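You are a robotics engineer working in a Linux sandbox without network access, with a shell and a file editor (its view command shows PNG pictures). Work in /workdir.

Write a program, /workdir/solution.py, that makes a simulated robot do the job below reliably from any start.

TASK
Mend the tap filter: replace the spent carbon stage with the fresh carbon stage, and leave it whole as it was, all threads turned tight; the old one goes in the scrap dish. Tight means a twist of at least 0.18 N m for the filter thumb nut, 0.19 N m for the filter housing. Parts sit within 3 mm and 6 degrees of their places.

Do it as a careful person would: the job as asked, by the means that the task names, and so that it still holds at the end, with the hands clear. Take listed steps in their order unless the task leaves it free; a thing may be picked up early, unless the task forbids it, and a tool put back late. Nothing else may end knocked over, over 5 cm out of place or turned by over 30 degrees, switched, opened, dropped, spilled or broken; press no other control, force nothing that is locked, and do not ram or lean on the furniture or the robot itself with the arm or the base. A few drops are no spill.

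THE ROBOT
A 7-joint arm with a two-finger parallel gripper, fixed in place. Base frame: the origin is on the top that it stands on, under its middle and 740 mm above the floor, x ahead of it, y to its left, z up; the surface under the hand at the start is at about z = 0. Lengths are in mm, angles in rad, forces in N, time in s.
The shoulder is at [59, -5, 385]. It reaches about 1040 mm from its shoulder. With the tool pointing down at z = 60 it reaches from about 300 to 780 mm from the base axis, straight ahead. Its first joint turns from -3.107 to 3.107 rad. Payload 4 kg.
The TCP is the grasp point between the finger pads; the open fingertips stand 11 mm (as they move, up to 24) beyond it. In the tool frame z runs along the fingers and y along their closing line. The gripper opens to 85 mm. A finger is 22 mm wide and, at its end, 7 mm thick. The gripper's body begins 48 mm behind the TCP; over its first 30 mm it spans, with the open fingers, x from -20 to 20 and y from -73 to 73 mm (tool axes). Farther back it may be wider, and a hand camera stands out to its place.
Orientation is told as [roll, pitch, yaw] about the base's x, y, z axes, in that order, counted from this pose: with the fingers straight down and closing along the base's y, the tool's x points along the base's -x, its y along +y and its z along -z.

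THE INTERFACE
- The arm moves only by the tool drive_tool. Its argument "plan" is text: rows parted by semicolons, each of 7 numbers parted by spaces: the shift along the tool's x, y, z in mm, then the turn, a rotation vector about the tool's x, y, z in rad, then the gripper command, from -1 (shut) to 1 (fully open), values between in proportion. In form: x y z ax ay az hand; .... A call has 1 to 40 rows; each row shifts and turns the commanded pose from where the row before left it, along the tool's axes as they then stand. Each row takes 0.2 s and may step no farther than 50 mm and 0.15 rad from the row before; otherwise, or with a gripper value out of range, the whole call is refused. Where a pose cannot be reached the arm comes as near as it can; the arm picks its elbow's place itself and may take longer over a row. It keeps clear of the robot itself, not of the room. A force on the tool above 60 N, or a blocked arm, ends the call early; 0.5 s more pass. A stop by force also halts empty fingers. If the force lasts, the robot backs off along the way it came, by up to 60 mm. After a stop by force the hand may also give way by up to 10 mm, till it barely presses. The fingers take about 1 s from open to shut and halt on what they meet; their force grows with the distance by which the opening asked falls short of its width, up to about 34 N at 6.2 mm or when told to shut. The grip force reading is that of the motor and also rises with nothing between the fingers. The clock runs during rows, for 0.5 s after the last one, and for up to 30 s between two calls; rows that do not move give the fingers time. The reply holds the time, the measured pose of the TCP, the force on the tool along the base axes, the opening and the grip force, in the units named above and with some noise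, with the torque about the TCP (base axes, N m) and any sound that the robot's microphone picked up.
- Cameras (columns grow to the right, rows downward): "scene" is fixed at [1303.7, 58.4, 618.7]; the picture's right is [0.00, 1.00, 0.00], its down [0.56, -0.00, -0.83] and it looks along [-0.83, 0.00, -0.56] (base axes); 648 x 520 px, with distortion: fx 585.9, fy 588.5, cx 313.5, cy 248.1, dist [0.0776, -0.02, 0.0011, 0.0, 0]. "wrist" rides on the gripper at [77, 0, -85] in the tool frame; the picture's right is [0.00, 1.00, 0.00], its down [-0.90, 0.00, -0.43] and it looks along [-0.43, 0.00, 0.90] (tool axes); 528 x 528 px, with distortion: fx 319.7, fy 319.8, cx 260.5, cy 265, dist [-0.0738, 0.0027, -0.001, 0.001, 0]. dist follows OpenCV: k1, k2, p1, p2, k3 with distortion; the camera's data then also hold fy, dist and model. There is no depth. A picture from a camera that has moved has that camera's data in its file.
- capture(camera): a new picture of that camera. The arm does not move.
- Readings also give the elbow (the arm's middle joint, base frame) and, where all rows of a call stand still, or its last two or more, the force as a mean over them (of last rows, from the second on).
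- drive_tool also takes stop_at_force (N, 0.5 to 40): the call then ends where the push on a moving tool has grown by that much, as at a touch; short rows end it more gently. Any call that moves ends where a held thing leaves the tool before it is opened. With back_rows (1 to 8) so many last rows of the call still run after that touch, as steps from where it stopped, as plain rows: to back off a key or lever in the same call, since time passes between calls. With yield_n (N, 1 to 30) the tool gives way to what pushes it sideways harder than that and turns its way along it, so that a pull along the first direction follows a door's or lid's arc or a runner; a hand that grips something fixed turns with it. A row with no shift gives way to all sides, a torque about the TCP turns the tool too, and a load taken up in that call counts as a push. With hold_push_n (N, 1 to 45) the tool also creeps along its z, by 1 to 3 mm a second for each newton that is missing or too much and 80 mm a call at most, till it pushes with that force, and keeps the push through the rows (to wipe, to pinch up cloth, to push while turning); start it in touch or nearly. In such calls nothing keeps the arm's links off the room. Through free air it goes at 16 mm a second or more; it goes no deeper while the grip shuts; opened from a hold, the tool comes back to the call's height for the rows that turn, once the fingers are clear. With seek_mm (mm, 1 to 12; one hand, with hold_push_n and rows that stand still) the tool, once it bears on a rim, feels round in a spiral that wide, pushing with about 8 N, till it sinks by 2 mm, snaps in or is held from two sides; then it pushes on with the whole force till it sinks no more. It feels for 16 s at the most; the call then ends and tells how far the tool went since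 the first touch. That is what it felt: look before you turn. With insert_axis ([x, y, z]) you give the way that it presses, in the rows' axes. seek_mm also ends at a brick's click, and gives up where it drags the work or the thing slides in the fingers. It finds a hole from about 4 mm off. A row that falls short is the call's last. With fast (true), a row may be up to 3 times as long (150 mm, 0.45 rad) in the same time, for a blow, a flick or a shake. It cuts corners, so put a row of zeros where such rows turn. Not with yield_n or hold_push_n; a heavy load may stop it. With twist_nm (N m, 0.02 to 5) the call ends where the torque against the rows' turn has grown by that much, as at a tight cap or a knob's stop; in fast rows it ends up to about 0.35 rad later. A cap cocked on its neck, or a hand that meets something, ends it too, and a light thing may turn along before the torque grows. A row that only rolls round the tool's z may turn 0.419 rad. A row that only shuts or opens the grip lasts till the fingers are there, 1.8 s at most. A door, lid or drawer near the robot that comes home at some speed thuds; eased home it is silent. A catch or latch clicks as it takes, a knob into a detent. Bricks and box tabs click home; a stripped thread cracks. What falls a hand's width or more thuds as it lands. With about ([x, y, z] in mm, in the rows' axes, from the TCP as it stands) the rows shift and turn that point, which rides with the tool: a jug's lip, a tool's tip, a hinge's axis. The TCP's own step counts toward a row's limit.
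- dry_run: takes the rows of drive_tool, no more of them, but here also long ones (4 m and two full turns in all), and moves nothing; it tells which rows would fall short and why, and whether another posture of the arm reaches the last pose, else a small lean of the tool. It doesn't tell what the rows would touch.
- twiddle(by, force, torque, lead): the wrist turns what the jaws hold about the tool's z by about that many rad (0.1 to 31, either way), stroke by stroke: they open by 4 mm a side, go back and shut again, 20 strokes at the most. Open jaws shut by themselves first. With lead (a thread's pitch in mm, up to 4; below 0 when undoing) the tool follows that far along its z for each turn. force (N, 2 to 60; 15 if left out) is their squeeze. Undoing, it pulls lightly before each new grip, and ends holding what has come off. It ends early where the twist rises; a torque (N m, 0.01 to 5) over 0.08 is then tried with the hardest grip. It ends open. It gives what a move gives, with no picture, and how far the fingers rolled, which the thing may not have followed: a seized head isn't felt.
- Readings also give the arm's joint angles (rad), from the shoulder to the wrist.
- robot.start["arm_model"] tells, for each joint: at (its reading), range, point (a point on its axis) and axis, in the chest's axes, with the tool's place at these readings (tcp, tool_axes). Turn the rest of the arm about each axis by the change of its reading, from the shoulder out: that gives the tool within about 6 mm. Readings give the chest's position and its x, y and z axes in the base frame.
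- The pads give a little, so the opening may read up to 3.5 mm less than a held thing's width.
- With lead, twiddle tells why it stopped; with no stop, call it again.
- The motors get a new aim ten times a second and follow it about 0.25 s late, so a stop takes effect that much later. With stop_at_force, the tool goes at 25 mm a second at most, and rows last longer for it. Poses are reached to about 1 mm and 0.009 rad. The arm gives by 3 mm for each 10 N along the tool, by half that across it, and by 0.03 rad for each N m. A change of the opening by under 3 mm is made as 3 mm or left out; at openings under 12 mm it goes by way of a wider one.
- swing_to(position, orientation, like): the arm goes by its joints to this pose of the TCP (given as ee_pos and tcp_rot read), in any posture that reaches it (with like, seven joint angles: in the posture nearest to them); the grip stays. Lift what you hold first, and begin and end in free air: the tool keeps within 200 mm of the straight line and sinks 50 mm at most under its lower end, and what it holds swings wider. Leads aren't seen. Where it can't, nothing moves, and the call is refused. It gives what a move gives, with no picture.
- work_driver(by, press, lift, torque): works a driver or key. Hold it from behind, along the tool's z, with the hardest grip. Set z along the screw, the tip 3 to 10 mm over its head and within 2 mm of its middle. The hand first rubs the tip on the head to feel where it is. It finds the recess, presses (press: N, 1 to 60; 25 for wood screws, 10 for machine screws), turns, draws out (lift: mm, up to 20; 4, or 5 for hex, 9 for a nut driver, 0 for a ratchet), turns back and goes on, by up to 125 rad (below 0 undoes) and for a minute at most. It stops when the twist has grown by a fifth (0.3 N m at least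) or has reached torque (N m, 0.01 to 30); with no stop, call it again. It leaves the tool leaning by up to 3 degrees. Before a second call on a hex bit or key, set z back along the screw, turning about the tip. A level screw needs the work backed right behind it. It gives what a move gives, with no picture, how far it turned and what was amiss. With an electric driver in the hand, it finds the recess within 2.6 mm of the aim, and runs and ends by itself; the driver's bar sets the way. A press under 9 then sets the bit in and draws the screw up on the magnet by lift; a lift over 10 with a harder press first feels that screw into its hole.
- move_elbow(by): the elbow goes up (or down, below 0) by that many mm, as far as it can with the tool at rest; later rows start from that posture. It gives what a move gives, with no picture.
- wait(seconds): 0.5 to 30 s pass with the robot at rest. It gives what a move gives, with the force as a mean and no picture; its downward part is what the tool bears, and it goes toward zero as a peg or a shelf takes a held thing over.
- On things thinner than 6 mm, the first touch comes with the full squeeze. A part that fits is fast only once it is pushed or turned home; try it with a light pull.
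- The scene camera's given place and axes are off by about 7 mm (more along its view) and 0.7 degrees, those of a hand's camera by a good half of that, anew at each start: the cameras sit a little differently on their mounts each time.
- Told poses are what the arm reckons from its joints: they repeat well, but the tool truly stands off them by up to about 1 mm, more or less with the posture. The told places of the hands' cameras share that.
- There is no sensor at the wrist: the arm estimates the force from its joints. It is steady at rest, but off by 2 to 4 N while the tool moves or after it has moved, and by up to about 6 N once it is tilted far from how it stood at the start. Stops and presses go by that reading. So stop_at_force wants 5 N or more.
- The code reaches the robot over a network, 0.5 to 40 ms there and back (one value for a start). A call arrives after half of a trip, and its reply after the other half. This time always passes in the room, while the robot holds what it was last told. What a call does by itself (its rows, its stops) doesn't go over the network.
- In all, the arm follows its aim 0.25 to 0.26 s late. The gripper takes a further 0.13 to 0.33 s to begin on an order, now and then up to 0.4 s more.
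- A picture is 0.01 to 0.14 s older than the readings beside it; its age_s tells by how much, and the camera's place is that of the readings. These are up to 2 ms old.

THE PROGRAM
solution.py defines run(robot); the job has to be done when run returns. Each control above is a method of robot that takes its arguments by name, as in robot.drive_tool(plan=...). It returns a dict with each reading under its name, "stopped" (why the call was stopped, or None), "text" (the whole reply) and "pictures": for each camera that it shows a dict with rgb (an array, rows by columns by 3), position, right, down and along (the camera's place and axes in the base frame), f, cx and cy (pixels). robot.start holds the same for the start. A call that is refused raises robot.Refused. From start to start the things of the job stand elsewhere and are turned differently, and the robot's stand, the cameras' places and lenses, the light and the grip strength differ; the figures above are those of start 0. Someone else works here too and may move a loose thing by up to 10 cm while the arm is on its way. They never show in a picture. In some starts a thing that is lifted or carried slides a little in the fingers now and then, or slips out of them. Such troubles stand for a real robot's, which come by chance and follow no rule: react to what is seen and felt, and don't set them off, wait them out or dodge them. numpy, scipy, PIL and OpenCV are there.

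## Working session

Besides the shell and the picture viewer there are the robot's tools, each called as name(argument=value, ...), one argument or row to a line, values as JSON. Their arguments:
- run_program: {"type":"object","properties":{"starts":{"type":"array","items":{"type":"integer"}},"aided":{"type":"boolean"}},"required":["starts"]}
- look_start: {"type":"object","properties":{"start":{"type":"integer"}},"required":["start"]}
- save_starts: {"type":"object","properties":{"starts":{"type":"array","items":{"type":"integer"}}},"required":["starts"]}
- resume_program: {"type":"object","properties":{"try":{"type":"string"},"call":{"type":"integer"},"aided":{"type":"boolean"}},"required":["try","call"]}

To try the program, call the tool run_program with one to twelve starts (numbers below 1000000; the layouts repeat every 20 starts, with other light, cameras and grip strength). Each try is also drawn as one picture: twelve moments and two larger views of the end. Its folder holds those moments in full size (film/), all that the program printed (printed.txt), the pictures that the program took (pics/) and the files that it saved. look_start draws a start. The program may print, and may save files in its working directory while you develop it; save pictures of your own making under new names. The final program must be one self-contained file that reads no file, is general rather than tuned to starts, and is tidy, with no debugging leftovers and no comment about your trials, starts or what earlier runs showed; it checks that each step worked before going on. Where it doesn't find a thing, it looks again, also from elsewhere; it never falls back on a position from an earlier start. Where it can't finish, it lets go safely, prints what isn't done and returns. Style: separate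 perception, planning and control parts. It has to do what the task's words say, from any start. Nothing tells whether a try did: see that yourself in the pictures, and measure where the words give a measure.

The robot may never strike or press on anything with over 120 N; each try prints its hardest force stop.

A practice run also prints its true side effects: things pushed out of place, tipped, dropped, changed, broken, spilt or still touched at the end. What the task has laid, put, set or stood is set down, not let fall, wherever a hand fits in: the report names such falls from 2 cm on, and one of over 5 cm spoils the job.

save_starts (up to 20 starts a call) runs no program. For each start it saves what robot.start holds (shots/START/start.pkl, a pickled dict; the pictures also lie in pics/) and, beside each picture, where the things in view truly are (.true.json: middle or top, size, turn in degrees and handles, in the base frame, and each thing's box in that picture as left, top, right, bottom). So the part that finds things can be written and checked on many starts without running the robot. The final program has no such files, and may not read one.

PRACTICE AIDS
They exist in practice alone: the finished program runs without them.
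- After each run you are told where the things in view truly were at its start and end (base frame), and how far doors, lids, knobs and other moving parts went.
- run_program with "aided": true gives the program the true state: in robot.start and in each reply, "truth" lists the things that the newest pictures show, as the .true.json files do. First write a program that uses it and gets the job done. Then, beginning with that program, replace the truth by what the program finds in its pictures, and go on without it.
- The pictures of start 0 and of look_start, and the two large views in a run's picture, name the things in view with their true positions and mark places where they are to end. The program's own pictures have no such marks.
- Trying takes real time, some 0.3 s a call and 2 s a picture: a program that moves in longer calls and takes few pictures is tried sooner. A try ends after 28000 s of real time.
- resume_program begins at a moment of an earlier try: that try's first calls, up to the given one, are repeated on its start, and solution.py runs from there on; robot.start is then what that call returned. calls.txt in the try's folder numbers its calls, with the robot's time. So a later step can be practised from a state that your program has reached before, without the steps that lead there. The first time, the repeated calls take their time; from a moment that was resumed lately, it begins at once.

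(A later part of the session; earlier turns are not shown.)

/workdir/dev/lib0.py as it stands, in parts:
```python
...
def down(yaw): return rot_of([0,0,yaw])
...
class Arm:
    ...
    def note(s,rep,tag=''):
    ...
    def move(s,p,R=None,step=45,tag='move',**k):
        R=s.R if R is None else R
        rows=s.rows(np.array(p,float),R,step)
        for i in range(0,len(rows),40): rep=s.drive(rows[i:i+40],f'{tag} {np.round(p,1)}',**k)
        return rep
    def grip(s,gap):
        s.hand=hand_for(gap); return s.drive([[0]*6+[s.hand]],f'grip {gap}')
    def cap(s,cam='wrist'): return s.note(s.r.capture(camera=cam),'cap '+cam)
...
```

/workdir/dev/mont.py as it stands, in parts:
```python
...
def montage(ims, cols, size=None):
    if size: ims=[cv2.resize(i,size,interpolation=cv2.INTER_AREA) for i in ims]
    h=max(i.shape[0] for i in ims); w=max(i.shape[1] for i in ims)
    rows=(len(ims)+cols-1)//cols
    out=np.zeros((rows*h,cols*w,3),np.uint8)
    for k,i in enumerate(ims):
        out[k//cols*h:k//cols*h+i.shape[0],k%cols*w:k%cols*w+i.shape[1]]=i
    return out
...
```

resume_program(
  try="runs/008_start0",
  call=176,
  aided=true,
)

```text
start 0: the program ran to its end; ended at 695 s after 35 calls; force stops 0; side effects: none; picture: runs/009_start0/film.png
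truly, at the start (base frame, mm): filter foot middle [514.0, 173.0, 62.0], turned -48.0 degrees; mineral stage middle [495.0, 160.0, 36.0], turned -48.0 degrees; fresh carbon stage middle [672.0, -2.0, 12.0], turned -101.0 degrees; sediment stage middle [495.0, 160.0, 84.0], turned -48.0 degrees; filter thumb nut middle [495.0, 160.0, 103.0], turned -48.0 degrees; filter housing middle [495.0, 160.0, 83.0], turned -48.0 degrees; spent carbon stage middle [495.0, 160.0, 60.0], turned -48.0 degrees; filter scrap top [758.0, 174.0, 5.0], turned -36.0 degrees; leaflet middle [577.0, 444.0, 133.0], turned 9.0 degrees
truly, at the end (base frame, mm): filter foot middle [514.0, 173.0, 62.0], turned -48.0 degrees; mineral stage middle [495.0, 160.0, 36.0], turned -48.0 degrees; fresh carbon stage middle [495.0, 160.0, 60.0], turned -51.0 degrees; sediment stage middle [495.0, 161.0, 84.0], turned -45.0 degrees; filter thumb nut middle [495.0, 160.0, 103.0], turned 12.0 degrees; filter housing middle [517.0, 1.0, 30.0], turned 92.0 degrees; spent carbon stage middle [760.0, 175.0, 17.0], turned -83.0 degrees; filter scrap top [758.0, 174.0, 5.0], turned -36.0 degrees; scrap dish middle [758.0, 174.0, 13.0], turned -36.0 degrees; leaflet middle [577.0, 444.0, 133.0], turned 9.0 degrees
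62.0], 0.0), 'filter housi': (92.0, 90, [517.0, 1.0, 30.0], -8.0)}
[roll 0.04] t: 689.4 | p: [498.5, 160.4, 134.9] | r: [0.0, -0.003, 1.192] | F: [0.1, -0.7, -1.4] | tq: [0.28, -0.08, -0.08] | gap: 0.0 | j3,7 0.59 -1.75
      yaw {'filter foot': (-48.0, 0, [514.0, 173.0, 62.0], 0.0), 'filter housi': (92.0, 90, [517.0, 1.0, 30.0], -8.0)}
[roll 0.04] t: 690.2 | p: [498.5, 160.3, 134.9] | r: [0.0, -0.003, 1.15] | F: [-0.2, -1.4, -0.1] | tq: [0.19, -0.11, -0.09] | gap: 0.0 | j3,7 0.60 -1.78
      yaw {'filter foot': (-48.0, 0, [514.0, 173.0, 62.0], 0.0), 'filter housi': (92.0, 90, [517.0, 1.0, 30.0], -8.0)}
[roll 0.04] t: 690.9 | p: [498.6, 160.2, 135.0] | r: [0.0, -0.003, 1.11] | F: [0.4, -1.7, 0.0] | tq: [0.3, -0.06, 0.02] | gap: 0.0 | j3,7 0.61 -1.81
      yaw {'filter foot': (-48.0, 0, [514.0, 173.0, 62.0], 0.0), 'filter housi': (92.0, 90, [517.0, 1.0, 30.0], -8.0)}
[roll 0.04] t: 691.6 | p: [498.2, 160.0, 134.9] | r: [0.0, -0.004, 1.067] | F: [-0.7, 0.6, -0.2] | tq: [-0.06, -0.25, 0.05] | gap: 0.0 | j3,7 0.62 -1.85
      yaw {'filter foot': (-48.0, 0, [514.0, 173.0, 62.0], 0.0), 'filter housi': (92.0, 90, [517.0, 1.0, 30.0], -8.0)}
[roll 0.04] t: 692.3 | p: [498.3, 160.1, 135.0] | r: [0.007, 0.0, 1.03] | F: [0.4, -0.7, -0.4] | tq: [0.11, -0.1, -0.01] | gap: 0.0 | j3,7 0.63 -1.88
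      yaw {'filter foot': (-48.0, 0, [514.0, 173.0, 62.0], 0.0), 'filter housi': (92.0, 90, [517.0, 1.0, 30.0], -8.0)}
[roll 0.04] t: 693.0 | p: [498.4, 159.9, 134.9] | r: [0.007, 0.0, 0.989] | F: [-1.1, -0.8, -0.1] | tq: [0.09, -0.05, 0.08] | gap: 0.0 | j3,7 0.64 -1.91
      yaw {'filter foot': (-48.0, 0, [514.0, 173.0, 62.0], 0.0), 'filter housi': (92.0, 90, [517.0, 1.0, 30.0], -8.0)}
[roll 0.04] t: 693.8 | p: [498.6, 159.7, 134.9] | r: [0.007, 0.0, 0.95] | F: [0.0, -0.9, 0.0] | tq: [0.09, -0.05, -0.06] | gap: 0.0 | j3,7 0.65 -1.94
      yaw {'filter foot': (-48.0, 0, [514.0, 173.0, 62.0], 0.0), 'filter housi': (92.0, 90, [517.0, 1.0, 30.0], -8.0)}
[roll 0.04] t: 694.5 | p: [498.6, 159.9, 134.9] | r: [0.007, 0.0, 0.909] | F: [-0.6, 0.4, -0.8] | tq: [-0.11, -0.11, 0.02] | gap: 0.0 | j3,7 0.66 -1.98
      yaw {'filter foot': (-48.0, 0, [514.0, 173.0, 62.0], 0.0), 'filter housi': (92.0, 90, [517.0, 1.0, 30.0], -8.0)}
[roll 0.04] t: 695.2 | p: [498.5, 159.8, 134.9] | r: [0.007, 0.0, 0.867] | F: [0.5, -1.1, 0.1] | tq: [0.18, 0.12, -0.06] | gap: 0.0 | j3,7 0.67 -2.01
      yaw {'filter foot': (-48.0, 0, [514.0, 173.0, 62.0], 0.0), 'filter housi': (92.0, 90, [517.0, 1.0, 30.0], -8.0)}
```

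```bash
cd /workdir; cat runs/009_start0/printed.txt | cut -c1-250
```

```text
[start] t: 655.5 | p: [495.3, 160.3, 120.2] | r: [-0.007, -0.016, 1.255] | F: [-0.6, -0.3, 0.7] | tq: [0.0, -0.31, -0.03] | gap: 30.7 | j3,7 0.51 -1.69
[grip 56] t: 656.6 | p: [495.3, 160.3, 120.2] | r: [-0.007, -0.016, 1.255] | F: [-0.4, -0.1, 0.7] | tq: [-0.07, -0.17, 0.11] | gap: 55.5 | j3,7 0.51 -1.69
[move [495. 160. 260.]] t: 657.9 | p: [494.3, 160.3, 259.8] | r: [-0.009, -0.018, 1.257] | F: [0.3, -1.7, -1.0] | tq: [0.16, -0.06, 0.14] | gap: 55.5 | j3,7 0.67 -1.85
[elbow] t: 659.0 | p: [494.6, 160.1, 259.4] | r: [-0.007, -0.016, 1.255] | F: [0.1, 0.3, 0.3] | tq: [0.1, -0.08, -0.01] | gap: 55.5 | out of reach, approached as far as the arm can: row 1 | j3,7 0.57 -1.91
[move [469  -2 260]] t: 661.4 | p: [468.9, -1.6, 260.3] | r: [0.0, 0.0, 2.398] | F: [-0.7, -1.0, 0.6] | tq: [0.28, -0.22, -0.04] | gap: 55.5 | j3,7 0.31 -0.58
[move [469  -2 260]] t: 663.6 | p: [470.0, -2.3, 260.5] | r: [-0.002, 0.002, -2.826] | F: [-0.2, 0.3, 0.0] | tq: [-0.14, -0.13, -0.07] | gap: 55.5 | j3,7 0.04 0.35
[move [469  -2 160]] t: 664.7 | p: [468.5, -1.8, 159.6] | r: [0.005, 0.0, -2.836] | F: [-0.2, -0.2, 0.1] | tq: [0.05, -0.11, 0.09] | gap: 55.5 | j3,7 0.04 0.34
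[move [469  -2 125]] t: 666.3 | p: [469.0, -2.3, 125.6] | r: [-0.005, -0.004, -2.828] | F: [0.1, -0.5, 1.9] | tq: [0.04, 0.0, 0.1] | gap: 55.5 | j3,7 0.02 0.36
[grip 0] t: 667.8 | p: [468.9, -2.0, 125.5] | r: [-0.005, -0.004, -2.828] | F: [0.1, -0.5, 1.9] | tq: [0.06, 0.01, 0.11] | gap: 0.0 | j3,7 0.02 0.36
[move [469  -2 265]] t: 670.4 | p: [468.4, -1.9, 264.4] | r: [0.005, 0.0, -2.836] | F: [-0.1, -0.4, -1.3] | tq: [0.0, -0.09, -0.04] | gap: 0.0 | j3,7 0.03 0.32
      yaw {'filter foot': (-48.0, 0, [514.0, 173.0, 62.0], 0.0), 'filter housi': (92.0, 90, [517.0, 1.0, 30.0], -8.0)}
[move [497. 160. 265.]] t: 672.3 | p: [497.0, 161.1, 265.9] | r: [0.0, 0.002, -2.829] | F: [-0.6, 0.6, -0.3] | tq: [-0.11, -0.11, -0.02] | gap: 0.0 | j3,7 -0.01 -0.04
      yaw {'filter foot': (-48.0, 0, [514.0, 173.0, 62.0], 0.0), 'filter housi': (92.0, 90, [517.0, 1.0, 30.0], -8.0)}
[move [497. 160. 145.]] t: 679.1 | p: [496.5, 160.6, 144.5] | r: [-0.002, 0.0, -2.838] | F: [-0.1, -1.6, 2.3] | tq: [0.17, -0.2, 0.21] | gap: 0.0 | j3,7 -0.01 -0.05
      yaw {'filter foot': (-48.0, 0, [514.0, 173.0, 62.0], 0.0), 'filter housi': (92.0, 90, [517.0, 1.0, 30.0], -8.0)}
[roll 0.7] t: 680.7 | p: [496.4, 160.4, 136.4] | r: [0.002, 0.002, 2.747] | F: [-0.7, 0.3, 0.7] | tq: [-0.19, -0.26, 0.04] | gap: 0.0 | j3,7 0.18 -0.57
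      yaw {'filter foot': (-48.0, 0, [514.0, 173.0, 62.0], 0.0), 'filter housi': (92.0, 90, [517.0, 1.0, 30.0], -8.0)}
[roll 0.7] t: 682.2 | p: [498.6, 161.1, 134.8] | r: [-0.009, 0.0, 2.047] | F: [0.9, 0.5, 6.7] | tq: [0.07, -0.19, -0.12] | gap: 0.0 | j3,7 0.37 -1.08
      yaw {'filter foot': (-48.0, 0, [514.0, 173.0, 62.0], 0.0), 'filter housi': (92.0, 90, [517.0, 1.0, 30.0], -8.0)}
[roll 0.7] t: 683.8 | p: [498.7, 160.6, 134.8] | r: [-0.004, -0.004, 1.346] | F: [2.4, -1.2, 6.0] | tq: [0.04, -0.16, 0.08] | gap: 0.0 | j3,7 0.55 -1.62
      yaw {'filter foot': (-48.0, 0, [514.0, 173.0, 62.0], 0.0), 'filter housi': (92.0, 90, [517.0, 1.0, 30.0], -8.0)}
[twiddle] t: 685.8 | p: [498.2, 160.6, 134.7] | r: [0.002, -0.002, 1.349] | F: [0.8, -1.0, -0.9] | tq: [0.14, 0.0, 0.07] | gap: 0.0 | fingers rolled: 0.0 | strokes: 0 | stopped: the jaws are shut, and hold nothing | j3,7 0.55 -1.62
      yaw {'filter foot': (-48.0, 0, [514.0, 173.0, 62.0], 0.0), 'filter housi': (92.0, 90, [517.0, 1.0, 30.0], -8.0)}
[grip 0] t: 686.6 | p: [498.3, 160.6, 134.7] | r: [0.0, -0.003, 1.349] | F: [0.9, -1.0, -1.0] | tq: [0.13, 0.01, 0.07] | gap: 0.0 | j3,7 0.55 -1.62
[roll 0.04] t: 687.3 | p: [498.6, 160.3, 134.8] | r: [0.0, -0.004, 1.309] | F: [0.0, -0.8, -0.8] | tq: [0.21, -0.02, -0.01] | gap: 0.0 | j3,7 0.56 -1.66
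      yaw {'filter foot': (-48.0, 0, [514.0, 173.0, 62.0], 0.0), 'filter housi': (92.0, 90, [517.0, 1.0, 30.0], -8.0)}
[roll 0.04] t: 688.0 | p: [498.5, 160.3, 134.7] | r: [0.0, -0.003, 1.274] | F: [0.6, -0.6, -1.0] | tq: [0.17, -0.08, 0.01] | gap: 0.0 | j3,7 0.57 -1.68
      yaw {'filter foot': (-48.0, 0, [514.0, 173.0, 62.0], 0.0), 'filter housi': (92.0, 90, [517.0, 1.0, 30.0], -8.0)}
[roll 0.04] t: 688.7 | p: [498.7, 160.2, 135.1] | r: [0.0, -0.004, 1.227] | F: [-1.0, -1.3, -1.0] | tq: [0.22, -0.34, 0.14] | gap: 0.0 | j3,7 0.58 -1.72
      yaw {'filter foot': (-48.0, 0, [514.0, 173.0, 62.0], 0.0), 'filter housi': (92.0, 90, [517.0, 1.0, 30.0], -8.0)}
[roll 0.04] t: 689.4 | p: [498.5, 160.4, 134.9] | r: [0.0, -0.003, 1.192] | F: [0.1, -0.7, -1.4] | tq: [0.28, -0.08, -0.08] | gap: 0.0 | j3,7 0.59 -1.75
      yaw {'filter foot': (-48.0, 0, [514.0, 173.0, 62.0], 0.0), 'filter housi': (92.0, 90, [517.0, 1.0, 30.0], -8.0)}
[roll 0.04] t: 690.2 | p: [498.5, 160.3, 134.9] | r: [0.0, -0.003, 1.15] | F: [-0.2, -1.4, -0.1] | tq: [0.19, -0.11, -0.09] | gap: 0.0 | j3,7 0.60 -1.78
      yaw {'filter foot': (-48.0, 0, [514.0, 173.0, 62.0], 0.0), 'filter housi': (92.0, 90, [517.0, 1.0, 30.0], -8.0)}
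[roll 0.04] t: 690.9 | p: [498.6, 160.2, 135.0] | r: [0.0, -0.003, 1.11] | F: [0.4, -1.7, 0.0] | tq: [0.3, -0.06, 0.02] | gap: 0.0 | j3,7 0.61 -1.81
      yaw {'filter foot': (-48.0, 0, [514.0, 173.0, 62.0], 0.0), 'filter housi': (92.0, 90, [517.0, 1.0, 30.0], -8.0)}
[roll 0.04] t: 691.6 | p: [498.2, 160.0, 134.9] | r: [0.0, -0.004, 1.067] | F: [-0.7, 0.6, -0.2] | tq: [-0.06, -0.25, 0.05] | gap: 0.0 | j3,7 0.62 -1.85
      yaw {'filter foot': (-48.0, 0, [514.0, 173.0, 62.0], 0.0), 'filter housi': (92.0, 90, [517.0, 1.0, 30.0], -8.0)}
[roll 0.04] t: 692.3 | p: [498.3, 160.1, 135.0] | r: [0.007, 0.0, 1.03] | F: [0.4, -0.7, -0.4] | tq: [0.11, -0.1, -0.01] | gap: 0.0 | j3,7 0.63 -1.88
      yaw {'filter foot': (-48.0, 0, [514.0, 173.0, 62.0], 0.0), 'filter housi': (92.0, 90, [517.0, 1.0, 30.0], -8.0)}
[roll 0.04] t: 693.0 | p: [498.4, 159.9, 134.9] | r: [0.007, 0.0, 0.989] | F: [-1.1, -0.8, -0.1] | tq: [0.09, -0.05, 0.08] | gap: 0.0 | j3,7 0.64 -1.91
      yaw {'filter foot': (-48.0, 0, [514.0, 173.0, 62.0], 0.0), 'filter housi': (92.0, 90, [517.0, 1.0, 30.0], -8.0)}
[roll 0.04] t: 693.8 | p: [498.6, 159.7, 134.9] | r: [0.007, 0.0, 0.95] | F: [0.0, -0.9, 0.0] | tq: [0.09, -0.05, -0.06] | gap: 0.0 | j3,7 0.65 -1.94
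      yaw {'filter foot': (-48.0, 0, [514.0, 173.0, 62.0], 0.0), 'filter housi': (92.0, 90, [517.0, 1.0, 30.0], -8.0)}
[roll 0.04] t: 694.5 | p: [498.6, 159.9, 134.9] | r: [0.007, 0.0, 0.909] | F: [-0.6, 0.4, -0.8] | tq: [-0.11, -0.11, 0.02] | gap: 0.0 | j3,7 0.66 -1.98
      yaw {'filter foot': (-48.0, 0, [514.0, 173.0, 62.0], 0.0), 'filter housi': (92.0, 90, [517.0, 1.0, 30.0], -8.0)}
[roll 0.04] t: 695.2 | p: [498.5, 159.8, 134.9] | r: [0.007, 0.0, 0.867] | F: [0.5, -1.1, 0.1] | tq: [0.18, 0.12, -0.06] | gap: 0.0 | j3,7 0.67 -2.01
      yaw {'filter foot': (-48.0, 0, [514.0, 173.0, 62.0], 0.0), 'filter housi': (92.0, 90, [517.0, 1.0, 30.0], -8.0)}
```

```bash
cd /workdir; ls runs/009_start0/film runs/009_start0/pics/*.png | tr '\n' ' '; python3 -c "
import cv2,glob
from dev.mont import montage
f=sorted(glob.glob('runs/009_start0/film/*.png'))[:5]
g=sorted(glob.glob('runs/009_start0/pics/*wrist.png'))
ims=[cv2.imread(x) for x in f+g[:3]]
cv2.imwrite('dev/z.png',montage(ims,4,(420,360)))"
```

```text
runs/009_start0/pics/211_wrist.png runs/009_start0/pics/214_wrist.png runs/009_start0/pics/216_wrist.png runs/009_start0/pics/218_wrist.png runs/009_start0/pics/219_scene.png runs/009_start0/pics/221_wrist.png runs/009_start0/pics/226_wrist.png  runs/009_start0/film: 00_505s.png 01_505s.png 02_583s.png 03_583s.png 04_583s.png 05_654s.png 06_654s.png 07_672s.png 08_672s.png 09_672s.png 10_695s.png 11_695s.png 
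```

View /workdir/dev/z.png

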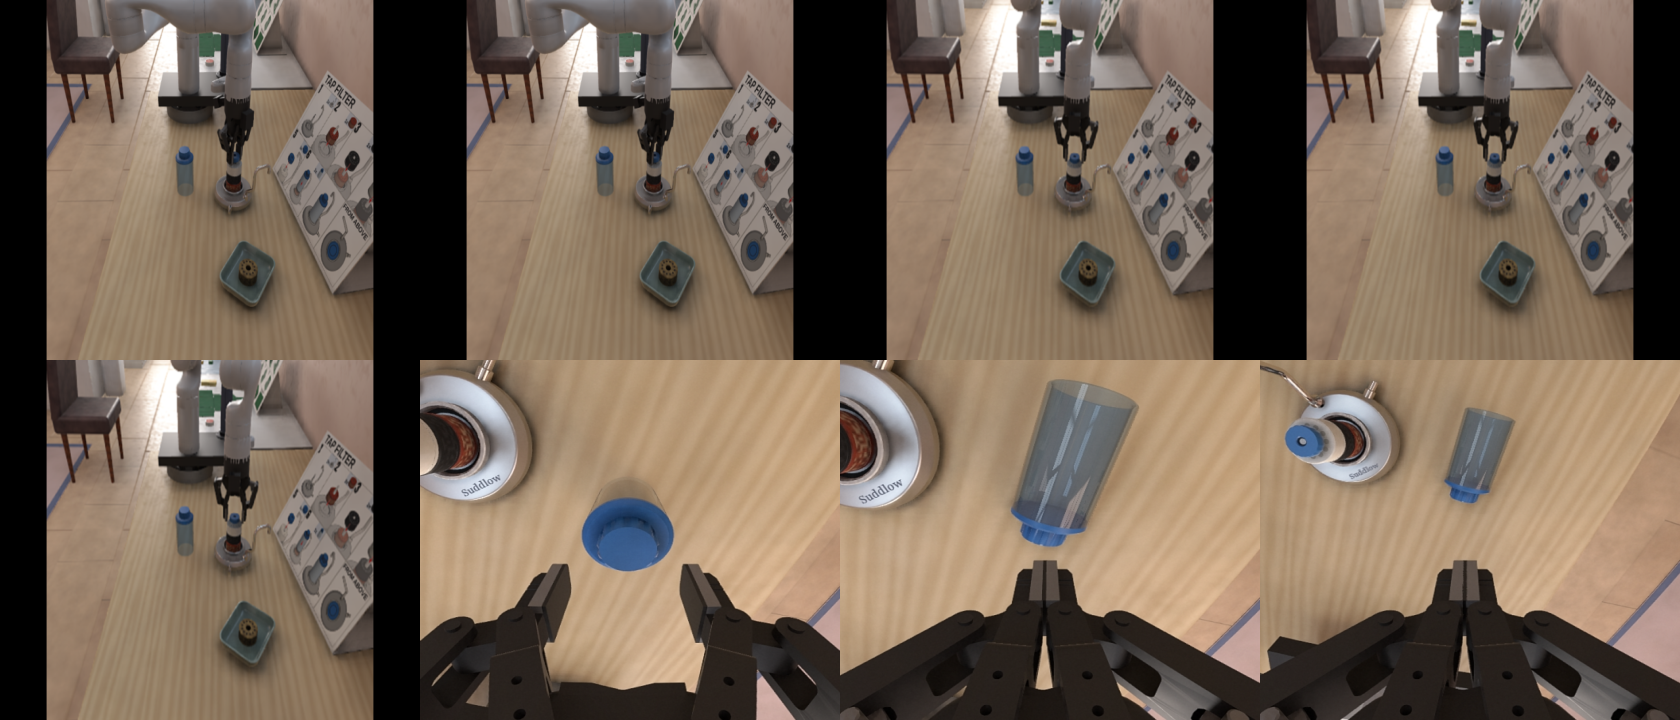

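```bash
cd /workdir; cat > dev/e8.py <<'E'
def yaws(a): print('      yaw', {n[:12]:(t['yaw'],t['tilt'],t['centre'],t['foot_top_z'][0]) for n,t in a.truth.items() if any(k in n for k in('hous',))})
def run(robot):
    a=Arm(robot); a.grip(56)
    c=np.array([495.,160])
    a.move([*c,260],step=45)
    a.note(robot.move_elbow(by=200),'elbow')
    R=down(0.31-np.pi)
    a.move([469,-2,260],down(2.4)); a.move([469,-2,260],R); a.cap(); yaws(a); a.move([469,-2,160],R); a.cap(); yaws(a)
    for z in (150,140,132,128,125):
        a.move([469,-2,z],R,step=8); a.cap(); yaws(a)
    a.grip(44); a.cap(); yaws(a)
    a.grip(0); a.cap(); yaws(a)
E
cat dev/lib0.py dev/e8.py > solution.py; grep -c . runs/009_start0/calls.txt; sed -n '176,180p' runs/009_start0/calls.txt
```

```text
211
176 655.5 s drive_tool
177 656.6 s drive_tool
178 657.9 s drive_tool
179 659.0 s move_elbow
180 661.4 s drive_tool
```

resume_program(
  try="runs/008_start0",
  call=176,
  aided=true,
)

```text
start 0: the program ran to its end; ended at 672 s after 22 calls; force stops 0; side effects: none; picture: runs/010_start0/film.png
truly, at the start (base frame, mm): filter foot middle [514.0, 173.0, 62.0], turned -48.0 degrees; mineral stage middle [495.0, 160.0, 36.0], turned -48.0 degrees; fresh carbon stage middle [672.0, -2.0, 12.0], turned -101.0 degrees; sediment stage middle [495.0, 160.0, 84.0], turned -48.0 degrees; filter thumb nut middle [495.0, 160.0, 103.0], turned -48.0 degrees; filter housing middle [495.0, 160.0, 83.0], turned -48.0 degrees; spent carbon stage middle [495.0, 160.0, 60.0], turned -48.0 degrees; filter scrap top [758.0, 174.0, 5.0], turned -36.0 degrees; leaflet middle [577.0, 444.0, 133.0], turned 9.0 degrees
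truly, at the end (base frame, mm): filter foot middle [514.0, 173.0, 62.0], turned -48.0 degrees; mineral stage middle [495.0, 160.0, 36.0], turned -48.0 degrees; fresh carbon stage middle [495.0, 160.0, 60.0], turned -51.0 degrees; sediment stage middle [495.0, 161.0, 84.0], turned -45.0 degrees; filter thumb nut middle [495.0, 160.0, 103.0], turned 12.0 degrees; filter housing middle [517.0, 1.0, 30.0], turned 92.0 degrees; spent carbon stage middle [760.0, 175.0, 17.0], turned -83.0 degrees; filter scrap top [758.0, 174.0, 5.0], turned -36.0 degrees; scrap dish middle [758.0, 174.0, 13.0], turned -36.0 degrees
[-0.009, -0.018, 1.257] | F: [0.3, -1.7, -1.0] | tq: [0.16, -0.06, 0.14] | gap: 55.5 | j3,7 0.67 -1.85
[elbow] t: 659.0 | p: [494.6, 160.1, 259.4] | r: [-0.007, -0.016, 1.255] | F: [0.1, 0.3, 0.3] | tq: [0.1, -0.08, -0.01] | gap: 55.5 | out of reach, approached as far as the arm can: row 1 | j3,7 0.57 -1.91
[move [469  -2 260]] t: 661.4 | p: [468.9, -1.6, 260.3] | r: [0.0, 0.0, 2.398] | F: [-0.7, -1.0, 0.6] | tq: [0.28, -0.22, -0.04] | gap: 55.5 | j3,7 0.31 -0.58
[move [469  -2 260]] t: 663.6 | p: [470.0, -2.3, 260.5] | r: [-0.002, 0.002, -2.826] | F: [-0.2, 0.3, 0.0] | tq: [-0.14, -0.13, -0.07] | gap: 55.5 | j3,7 0.04 0.35
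      yaw {'filter housi': (73.0, 0, [469.0, -2.0, 59.0], 0.0)}
[move [469  -2 160]] t: 664.9 | p: [468.6, -1.6, 159.8] | r: [0.007, 0.002, -2.836] | F: [0.9, -1.1, -0.6] | tq: [0.2, 0.2, -0.02] | gap: 55.5 | j3,7 0.04 0.34
      yaw {'filter housi': (74.0, 32, [545.0, 2.0, 65.0], -5.0)}
[move [469  -2 150]] t: 665.9 | p: [468.7, -2.1, 149.4] | r: [-0.003, -0.004, -2.825] | F: [-0.8, -1.0, 1.1] | tq: [0.17, -0.3, 0.05] | gap: 55.5 | j3,7 0.03 0.36
      yaw {'filter housi': (92.0, 90, [517.0, 1.0, 30.0], -8.0)}
[move [469  -2 140]] t: 666.8 | p: [469.1, -2.1, 140.4] | r: [-0.003, -0.002, -2.836] | F: [-0.6, 0.0, 0.0] | tq: [0.04, -0.09, 0.02] | gap: 55.5 | j3,7 0.03 0.35
      yaw {'filter housi': (92.0, 90, [517.0, 1.0, 30.0], -8.0)}
[move [469  -2 132]] t: 667.8 | p: [469.2, -2.3, 132.1] | r: [0.0, 0.007, -2.836] | F: [-0.1, -0.7, 0.1] | tq: [0.12, -0.17, -0.07] | gap: 55.5 | j3,7 0.02 0.35
      yaw {'filter housi': (92.0, 90, [517.0, 1.0, 30.0], -8.0)}
[move [469  -2 128]] t: 668.5 | p: [468.9, -1.4, 128.4] | r: [0.005, -0.005, -2.827] | F: [-0.8, -1.5, -0.3] | tq: [0.22, -0.11, 0.06] | gap: 55.5 | j3,7 0.03 0.35
      yaw {'filter housi': (92.0, 90, [517.0, 1.0, 30.0], -8.0)}
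[move [469  -2 125]] t: 669.3 | p: [469.1, -2.4, 125.0] | r: [-0.003, -0.002, -2.834] | F: [-0.4, 0.0, -0.4] | tq: [-0.04, -0.1, -0.05] | gap: 55.5 | j3,7 0.02 0.35
      yaw {'filter housi': (92.0, 90, [517.0, 1.0, 30.0], -8.0)}
[grip 44] t: 670.4 | p: [469.2, -2.5, 125.0] | r: [-0.003, -0.002, -2.836] | F: [-0.4, 0.1, -0.4] | tq: [-0.04, -0.08, -0.06] | gap: 43.7 | j3,7 0.02 0.35
      yaw {'filter housi': (92.0, 90, [517.0, 1.0, 30.0], -8.0)}
[grip 0] t: 671.8 | p: [469.2, -2.5, 125.0] | r: [-0.003, -0.002, -2.836] | F: [-0.4, 0.1, -0.4] | tq: [-0.06, -0.08, -0.03] | gap: 0.0 | j3,7 0.02 0.35
      yaw {'filter housi': (92.0, 90, [517.0, 1.0, 30.0], -8.0)}
```

```bash
cd /workdir
cat > dev/e9.py <<'E'
import json
def run(robot):
    a=Arm(robot); log=[]
    a.note=lambda rep,tag='',f=a.note: rep if [setattr(a,'last',rep) if 'ee_pos' in rep else 0, a.truth.update({t['name']:t for t in rep.get('truth',[])})] else rep
    az=lambda p: math.atan2(p[1],p[0]-60)
    st={'psi':None}
    psi=a.last['tcp_rot'][2]-az(a.p)+np.pi
    st['psi']=psi-2*np.pi*round((psi-a.last['joint angles'][6])/2/np.pi)
    def go(p,psi):
        p=np.array(p,float); r=np.hypot(p[0]-60,p[1]); rm=np.sqrt(722**2-(p[2]+310-385)**2)
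        if r>rm: p[:2]=[60,0]+(p[:2]-[60,0])*rm/r
        p0=a.p; n=max(1,math.ceil(abs(psi-st['psi'])/2.2)); s0=st['psi']
        for i in range(1,n+1):
            q=p0+(p-p0)*i/n; a.move(q,down(s0+(psi-s0)*i/n+az(q)-np.pi))
        st['psi']=psi
    def cap(tag,cam='wrist'):
        a.note(robot.wait(seconds=0.5)); rep=a.cap(cam)
        log.append(dict(tag=tag,cam=cam,p=a.last['ee_pos'],rpy=a.last['tcp_rot'],q=a.last['joint angles'],gap=a.last['finger_gap'],truth=a.truth.copy()))
    c=a.truth['filter housing']['centre'][:2]
    go([*a.p[:2],330],st['psi']); s=np.sign(st['psi'])
    for psi in (2*s,0,-2*s): go([*c,300],psi); cap('survey')
    for psi in (-2*s,0,2*s): go([*c,175],psi); cap('calib')
    go([*c,230],2*s); cap('scene','scene')
    f=a.truth['fresh carbon stage']['centre'][:2]
    go([*f,230],s); cap('fresh'); 
    d=a.truth['filter scrap']['top'][:2]
    go([*d,200],s); cap('dish')
    json.dump(log,open('log.json','w'))
    print([l['q'][2] for l in log],[l['q'][6] for l in log])
E
cat dev/lib0.py dev/e9.py > solution.py
```

```text
(no output)
```

run_program(
  starts=[0,9,10,11],
  aided=true,
)

```text
start 0: the program ran to its end; ended at 33 s after 28 calls; force stops 0; side effects: none; picture: runs/011_start0/film.png
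truly, at the start (base frame, mm): filter foot middle [514.0, 173.0, 62.0], turned -48.0 degrees; mineral stage middle [495.0, 160.0, 36.0], turned -48.0 degrees; fresh carbon stage middle [672.0, -2.0, 12.0], turned -101.0 degrees; sediment stage middle [495.0, 160.0, 84.0], turned -48.0 degrees; filter thumb nut middle [495.0, 160.0, 103.0], turned -48.0 degrees; filter housing middle [495.0, 160.0, 83.0], turned -48.0 degrees; spent carbon stage middle [495.0, 160.0, 60.0], turned -48.0 degrees; filter scrap top [758.0, 174.0, 5.0], turned -36.0 degrees; leaflet middle [577.0, 444.0, 133.0], turned 9.0 degrees
truly, at the end (base frame, mm): filter foot middle [514.0, 173.0, 62.0], turned -48.0 degrees; mineral stage middle [495.0, 160.0, 36.0], turned -48.0 degrees; fresh carbon stage middle [672.0, -2.0, 12.0], turned -101.0 degrees; sediment stage middle [495.0, 160.0, 84.0], turned -48.0 degrees; filter thumb nut middle [495.0, 160.0, 103.0], turned -48.0 degrees; filter housing middle [495.0, 160.0, 83.0], turned -48.0 degrees; spent carbon stage middle [495.0, 160.0, 60.0], turned -48.0 degrees; filter scrap top [758.0, 174.0, 5.0], turned -36.0 degrees; scrap dish middle [758.0, 174.0, 13.0], turned -36.0 degrees; leaflet middle [577.0, 444.0, 133.0], turned 9.0 degrees
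[start] t: 0.0 | p: [441.7, 137.6, 349.5] | r: [0.0, -0.002, 0.0] | F: [0.0, 0.0, 0.0] | tq: [0.0, 0.0, 0.0] | gap: 85.2 | j3,7 -0.78 2.51
[-0.518, -0.037, 0.44, 0.368, -0.182, -0.698, -0.77, -0.386, -0.372] [1.752, -0.009, -1.799, -1.707, -0.133, 1.442, 1.511, 0.815, 0.927]

start 9: the program ran to its end; ended at 31 s after 28 calls; force stops 0; side effects: none; picture: runs/011_start9/film.png
truly, at the start (base frame, mm): filter foot middle [605.0, -190.0, 62.0], turned 141.0 degrees; mineral stage middle [622.0, -175.0, 36.0], turned 141.0 degrees; fresh carbon stage middle [401.0, -236.0, 12.0], turned -51.0 degrees; sediment stage middle [622.0, -175.0, 84.0], turned 141.0 degrees; filter housing middle [622.0, -175.0, 83.0], turned 141.0 degrees; spent carbon stage middle [622.0, -175.0, 60.0], turned 141.0 degrees; filter scrap top [345.0, -121.0, 5.0], turned 144.0 degrees; scrap dish middle [345.0, -121.0, 13.0], turned 144.0 degrees
truly, at the end (base frame, mm): filter foot middle [605.0, -190.0, 62.0], turned 141.0 degrees; mineral stage middle [622.0, -175.0, 36.0], turned 141.0 degrees; fresh carbon stage middle [401.0, -236.0, 12.0], turned -51.0 degrees; sediment stage middle [622.0, -175.0, 84.0], turned 141.0 degrees; filter housing middle [622.0, -175.0, 83.0], turned 141.0 degrees; spent carbon stage middle [622.0, -175.0, 60.0], turned 141.0 degrees; filter scrap top [345.0, -121.0, 5.0], turned 144.0 degrees; scrap dish middle [345.0, -121.0, 13.0], turned 144.0 degrees; leaflet middle [289.0, -442.0, 133.0], turned 117.0 degrees
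[start] t: 0.0 | p: [542.8, -0.4, 347.6] | r: [0.0, 0.002, 0.0] | F: [0.0, 0.0, 0.0] | tq: [0.0, 0.0, 0.0] | gap: 85.3 | j3,7 1.42 -2.47
[1.059, 0.642, 0.192, 0.182, 0.663, 1.054, 1.08, 0.958, 0.899] [-1.531, 0.283, 2.084, 2.115, 0.394, -1.414, -1.456, -0.4, -0.326]

start 10: the program ran to its end; ended at 32 s after 28 calls; force stops 0; side effects: none; picture: runs/011_start10/film.png
truly, at the start (base frame, mm): filter foot middle [386.0, 299.0, 62.0], turned 60.0 degrees; mineral stage middle [404.0, 284.0, 36.0], turned 60.0 degrees; fresh carbon stage middle [459.0, 447.0, 12.0], turned 91.0 degrees; sediment stage middle [404.0, 284.0, 84.0], turned 60.0 degrees; filter housing middle [404.0, 284.0, 83.0], turned 60.0 degrees; spent carbon stage middle [404.0, 284.0, 60.0], turned 60.0 degrees; filter scrap top [606.0, 580.0, 5.0], turned 82.0 degrees; leaflet middle [209.0, 621.0, 133.0], turned 38.0 degrees; scrap dish middle [606.0, 580.0, 13.0], turned 82.0 degrees
truly, at the end (base frame, mm): filter foot middle [386.0, 299.0, 62.0], turned 60.0 degrees; mineral stage middle [404.0, 284.0, 36.0], turned 60.0 degrees; fresh carbon stage middle [459.0, 447.0, 12.0], turned 91.0 degrees; sediment stage middle [404.0, 284.0, 84.0], turned 60.0 degrees; filter housing middle [404.0, 284.0, 83.0], turned 60.0 degrees; spent carbon stage middle [404.0, 284.0, 60.0], turned 60.0 degrees; filter scrap top [606.0, 580.0, 5.0], turned 82.0 degrees; scrap dish middle [606.0, 580.0, 13.0], turned 82.0 degrees; leaflet middle [209.0, 621.0, 133.0], turned 38.0 degrees
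[start] t: 0.0 | p: [402.5, 369.4, 274.6] | r: [0.0, 0.0, 0.0] | F: [0.0, 0.0, 0.0] | tq: [0.0, 0.0, 0.0] | gap: 85.3 | j3,7 -0.16 2.24
[-0.077, 0.403, 0.918, 0.773, 0.23, -0.312, -0.367, -0.127, -0.106] [1.967, 0.192, -1.552, -1.379, 0.187, 1.731, 1.78, 0.939, 0.979]

start 11: the program ran to its end; ended at 33 s after 28 calls; force stops 0; side effects: none; picture: runs/011_start11/film.png
truly, at the start (base frame, mm): filter foot middle [634.0, -238.0, 62.0], turned -179.0 degrees; mineral stage middle [638.0, -215.0, 36.0], turned -179.0 degrees; fresh carbon stage middle [464.0, -102.0, 12.0], turned -108.0 degrees; sediment stage middle [638.0, -215.0, 84.0], turned -179.0 degrees; filter thumb nut middle [638.0, -215.0, 103.0], turned -179.0 degrees; filter housing middle [638.0, -215.0, 83.0], turned -179.0 degrees; spent carbon stage middle [638.0, -215.0, 60.0], turned -179.0 degrees; filter scrap top [345.0, -36.0, 5.0], turned 104.0 degrees; leaflet middle [355.0, -411.0, 133.0], turned 145.0 degrees; scrap dish middle [345.0, -36.0, 13.0], turned 104.0 degrees
truly, at the end (base frame, mm): filter foot middle [634.0, -238.0, 62.0], turned -179.0 degrees; mineral stage middle [638.0, -215.0, 36.0], turned -179.0 degrees; fresh carbon stage middle [464.0, -102.0, 12.0], turned -108.0 degrees; sediment stage middle [638.0, -215.0, 84.0], turned -179.0 degrees; filter thumb nut middle [638.0, -215.0, 103.0], turned -179.0 degrees; filter housing middle [638.0, -215.0, 83.0], turned -179.0 degrees; spent carbon stage middle [638.0, -215.0, 60.0], turned -179.0 degrees; filter scrap top [345.0, -36.0, 5.0], turned 104.0 degrees; scrap dish middle [345.0, -36.0, 13.0], turned 104.0 degrees; leaflet middle [355.0, -411.0, 133.0], turned 145.0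 degrees
[start] t: 0.0 | p: [362.4, -313.4, 266.3] | r: [0.0, 0.0, 0.0] | F: [0.0, 0.0, 0.0] | tq: [0.0, 0.0, 0.0] | gap: 85.1 | j3,7 0.09 -2.29
[-0.11, -0.503, -0.894, -0.846, -0.443, 0.01, 0.021, -0.291, -0.342] [-2.042, -0.208, 1.641, 1.56, -0.234, -1.993, -1.997, -1.173, -1.237]
```

```bash
cd /workdir; ls -d runs/01*; ls runs/011*/ runs/011*/pics | tr '\n' ' '
```

```text
runs/010_start0
runs/011_start0
runs/011_start10
runs/011_start11
runs/011_start9
runs/011_start0/: calls.txt film film.png log.json pics printed.txt solution.py  runs/011_start0/pics: 000_scene.json 000_scene.png 000_wrist.json 000_wrist.png 004_wrist.json 004_wrist.png 008_wrist.json 008_wrist.png 012_wrist.json 012_wrist.png 015_wrist.json 015_wrist.png 019_wrist.json 019_wrist.png 023_wrist.json 023_wrist.png 026_scene.json 026_scene.png 029_wrist.json 029_wrist.png 033_wrist.json 033_wrist.png  runs/011_start10/: calls.txt film film.png log.json pics printed.txt solution.py  runs/011_start10/pics: 000_scene.json 000_scene.png 000_wrist.json 000_wrist.png 004_wrist.json 004_wrist.png 008_wrist.json 008_wrist.png 012_wrist.json 012_wrist.png 015_wrist.json 015_wrist.png 019_wrist.json 019_wrist.png 023_wrist.json 023_wrist.png 026_scene.json 026_scene.png 029_wrist.json 029_wrist.png 033_wrist.json 033_wrist.png  runs/011_start11/: calls.txt film film.png log.json pics printed.txt solution.py  runs/011_start11/pics: 000_scene.json 000_scene.png 000_wrist.json 000_wrist.png 004_wrist.json 004_wrist.png 008_wrist.json 008_wrist.png 012_wrist.json 012_wrist.png 015_wrist.json 015_wrist.png 019_wrist.json 019_wrist.png 023_wrist.json 023_wrist.png 026_scene.json 026_scene.png 029_wrist.json 029_wrist.png 033_wrist.json 033_wrist.png  runs/011_start9/: calls.txt film film.png log.json pics printed.txt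 solution.py  runs/011_start9/pics: 000_scene.json 000_scene.png 000_wrist.json 000_wrist.png 004_wrist.json 004_wrist.png 008_wrist.json 008_wrist.png 012_wrist.json 012_wrist.png 015_wrist.json 015_wrist.png 019_wrist.json 019_wrist.png 023_wrist.json 023_wrist.png 026_scene.json 026_scene.png 029_wrist.json 029_wrist.png 033_wrist.json 033_wrist.png 
```

```bash
cd /workdir
cat > dev/data.py <<'E'
import json,glob,cv2,numpy as np
def load_pic(png):
    d=json.load(open(png[:-4]+'.json')); d['rgb']=cv2.imread(png)[:,:,::-1].copy(); return d
def load_run(run):
    log=json.load(open(f'{run}/log.json')); pics=[p for p in sorted(glob.glob(f'{run}/pics/*.png')) if '/000_' not in p]
    assert len(log)==len(pics),(len(log),len(pics))
    for l,p in zip(log,pics): l['png']=p
    return log
E
python3 -c "
import cv2
from dev.data import *
from dev.mont import montage
ims=[]
for s in (9,10,11):
    L=load_run(f'runs/011_start{s}')
    ims+=[cv2.imread(L[i]['png']) for i in (0,1,4,7)]
cv2.imwrite('dev/z.png',montage(ims,4,(460,460)))"
```

```text
(no output)
```

View /workdir/dev/z.png

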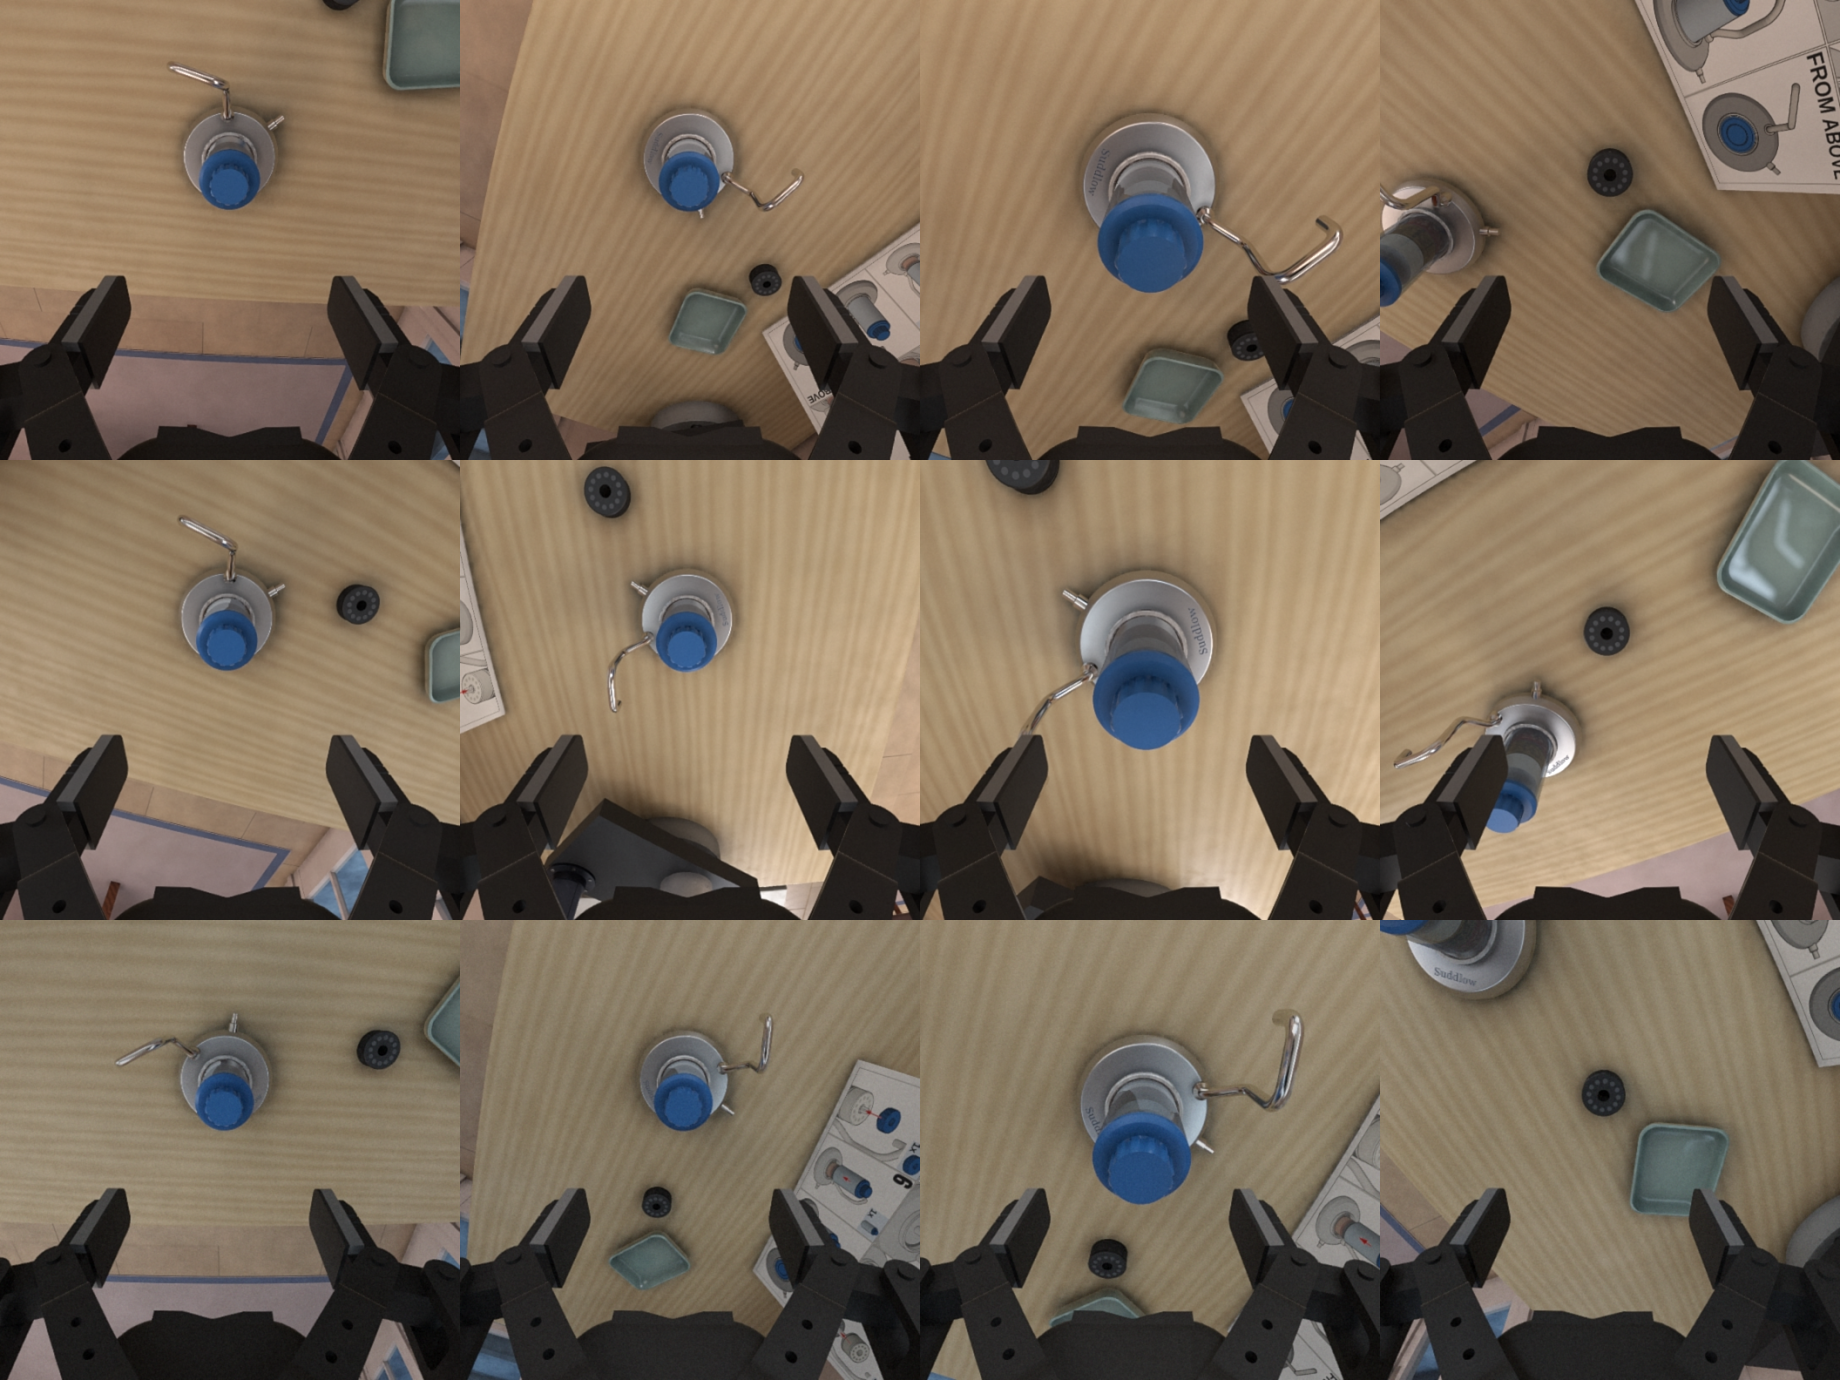

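```bash
cd /workdir; python3 -c "
import cv2
from dev.data import *
from dev.mont import montage
def crop(p,x,y,w,h): return cv2.resize(cv2.imread(p)[y:y+h,x:x+w],(600,600),interpolation=cv2.INTER_CUBIC)
L=load_run('runs/011_start10')
ims=[crop(L[4]['png'],150,120,220,220),crop('runs/003_start0/pics/013_wrist.png',170,210,180,180),crop('runs/009_start0/pics/214_wrist.png',140,20,270,270),
crop('runs/005_start0/pics/063_wrist.png',180,205,160,160),crop('runs/005_start0/pics/097_wrist.png',160,150,200,200),crop('runs/009_start0/pics/211_wrist.png',0,20,200,200)]
cv2.imwrite('dev/z.png',montage(ims,3))"
```

```text
(no output)
```

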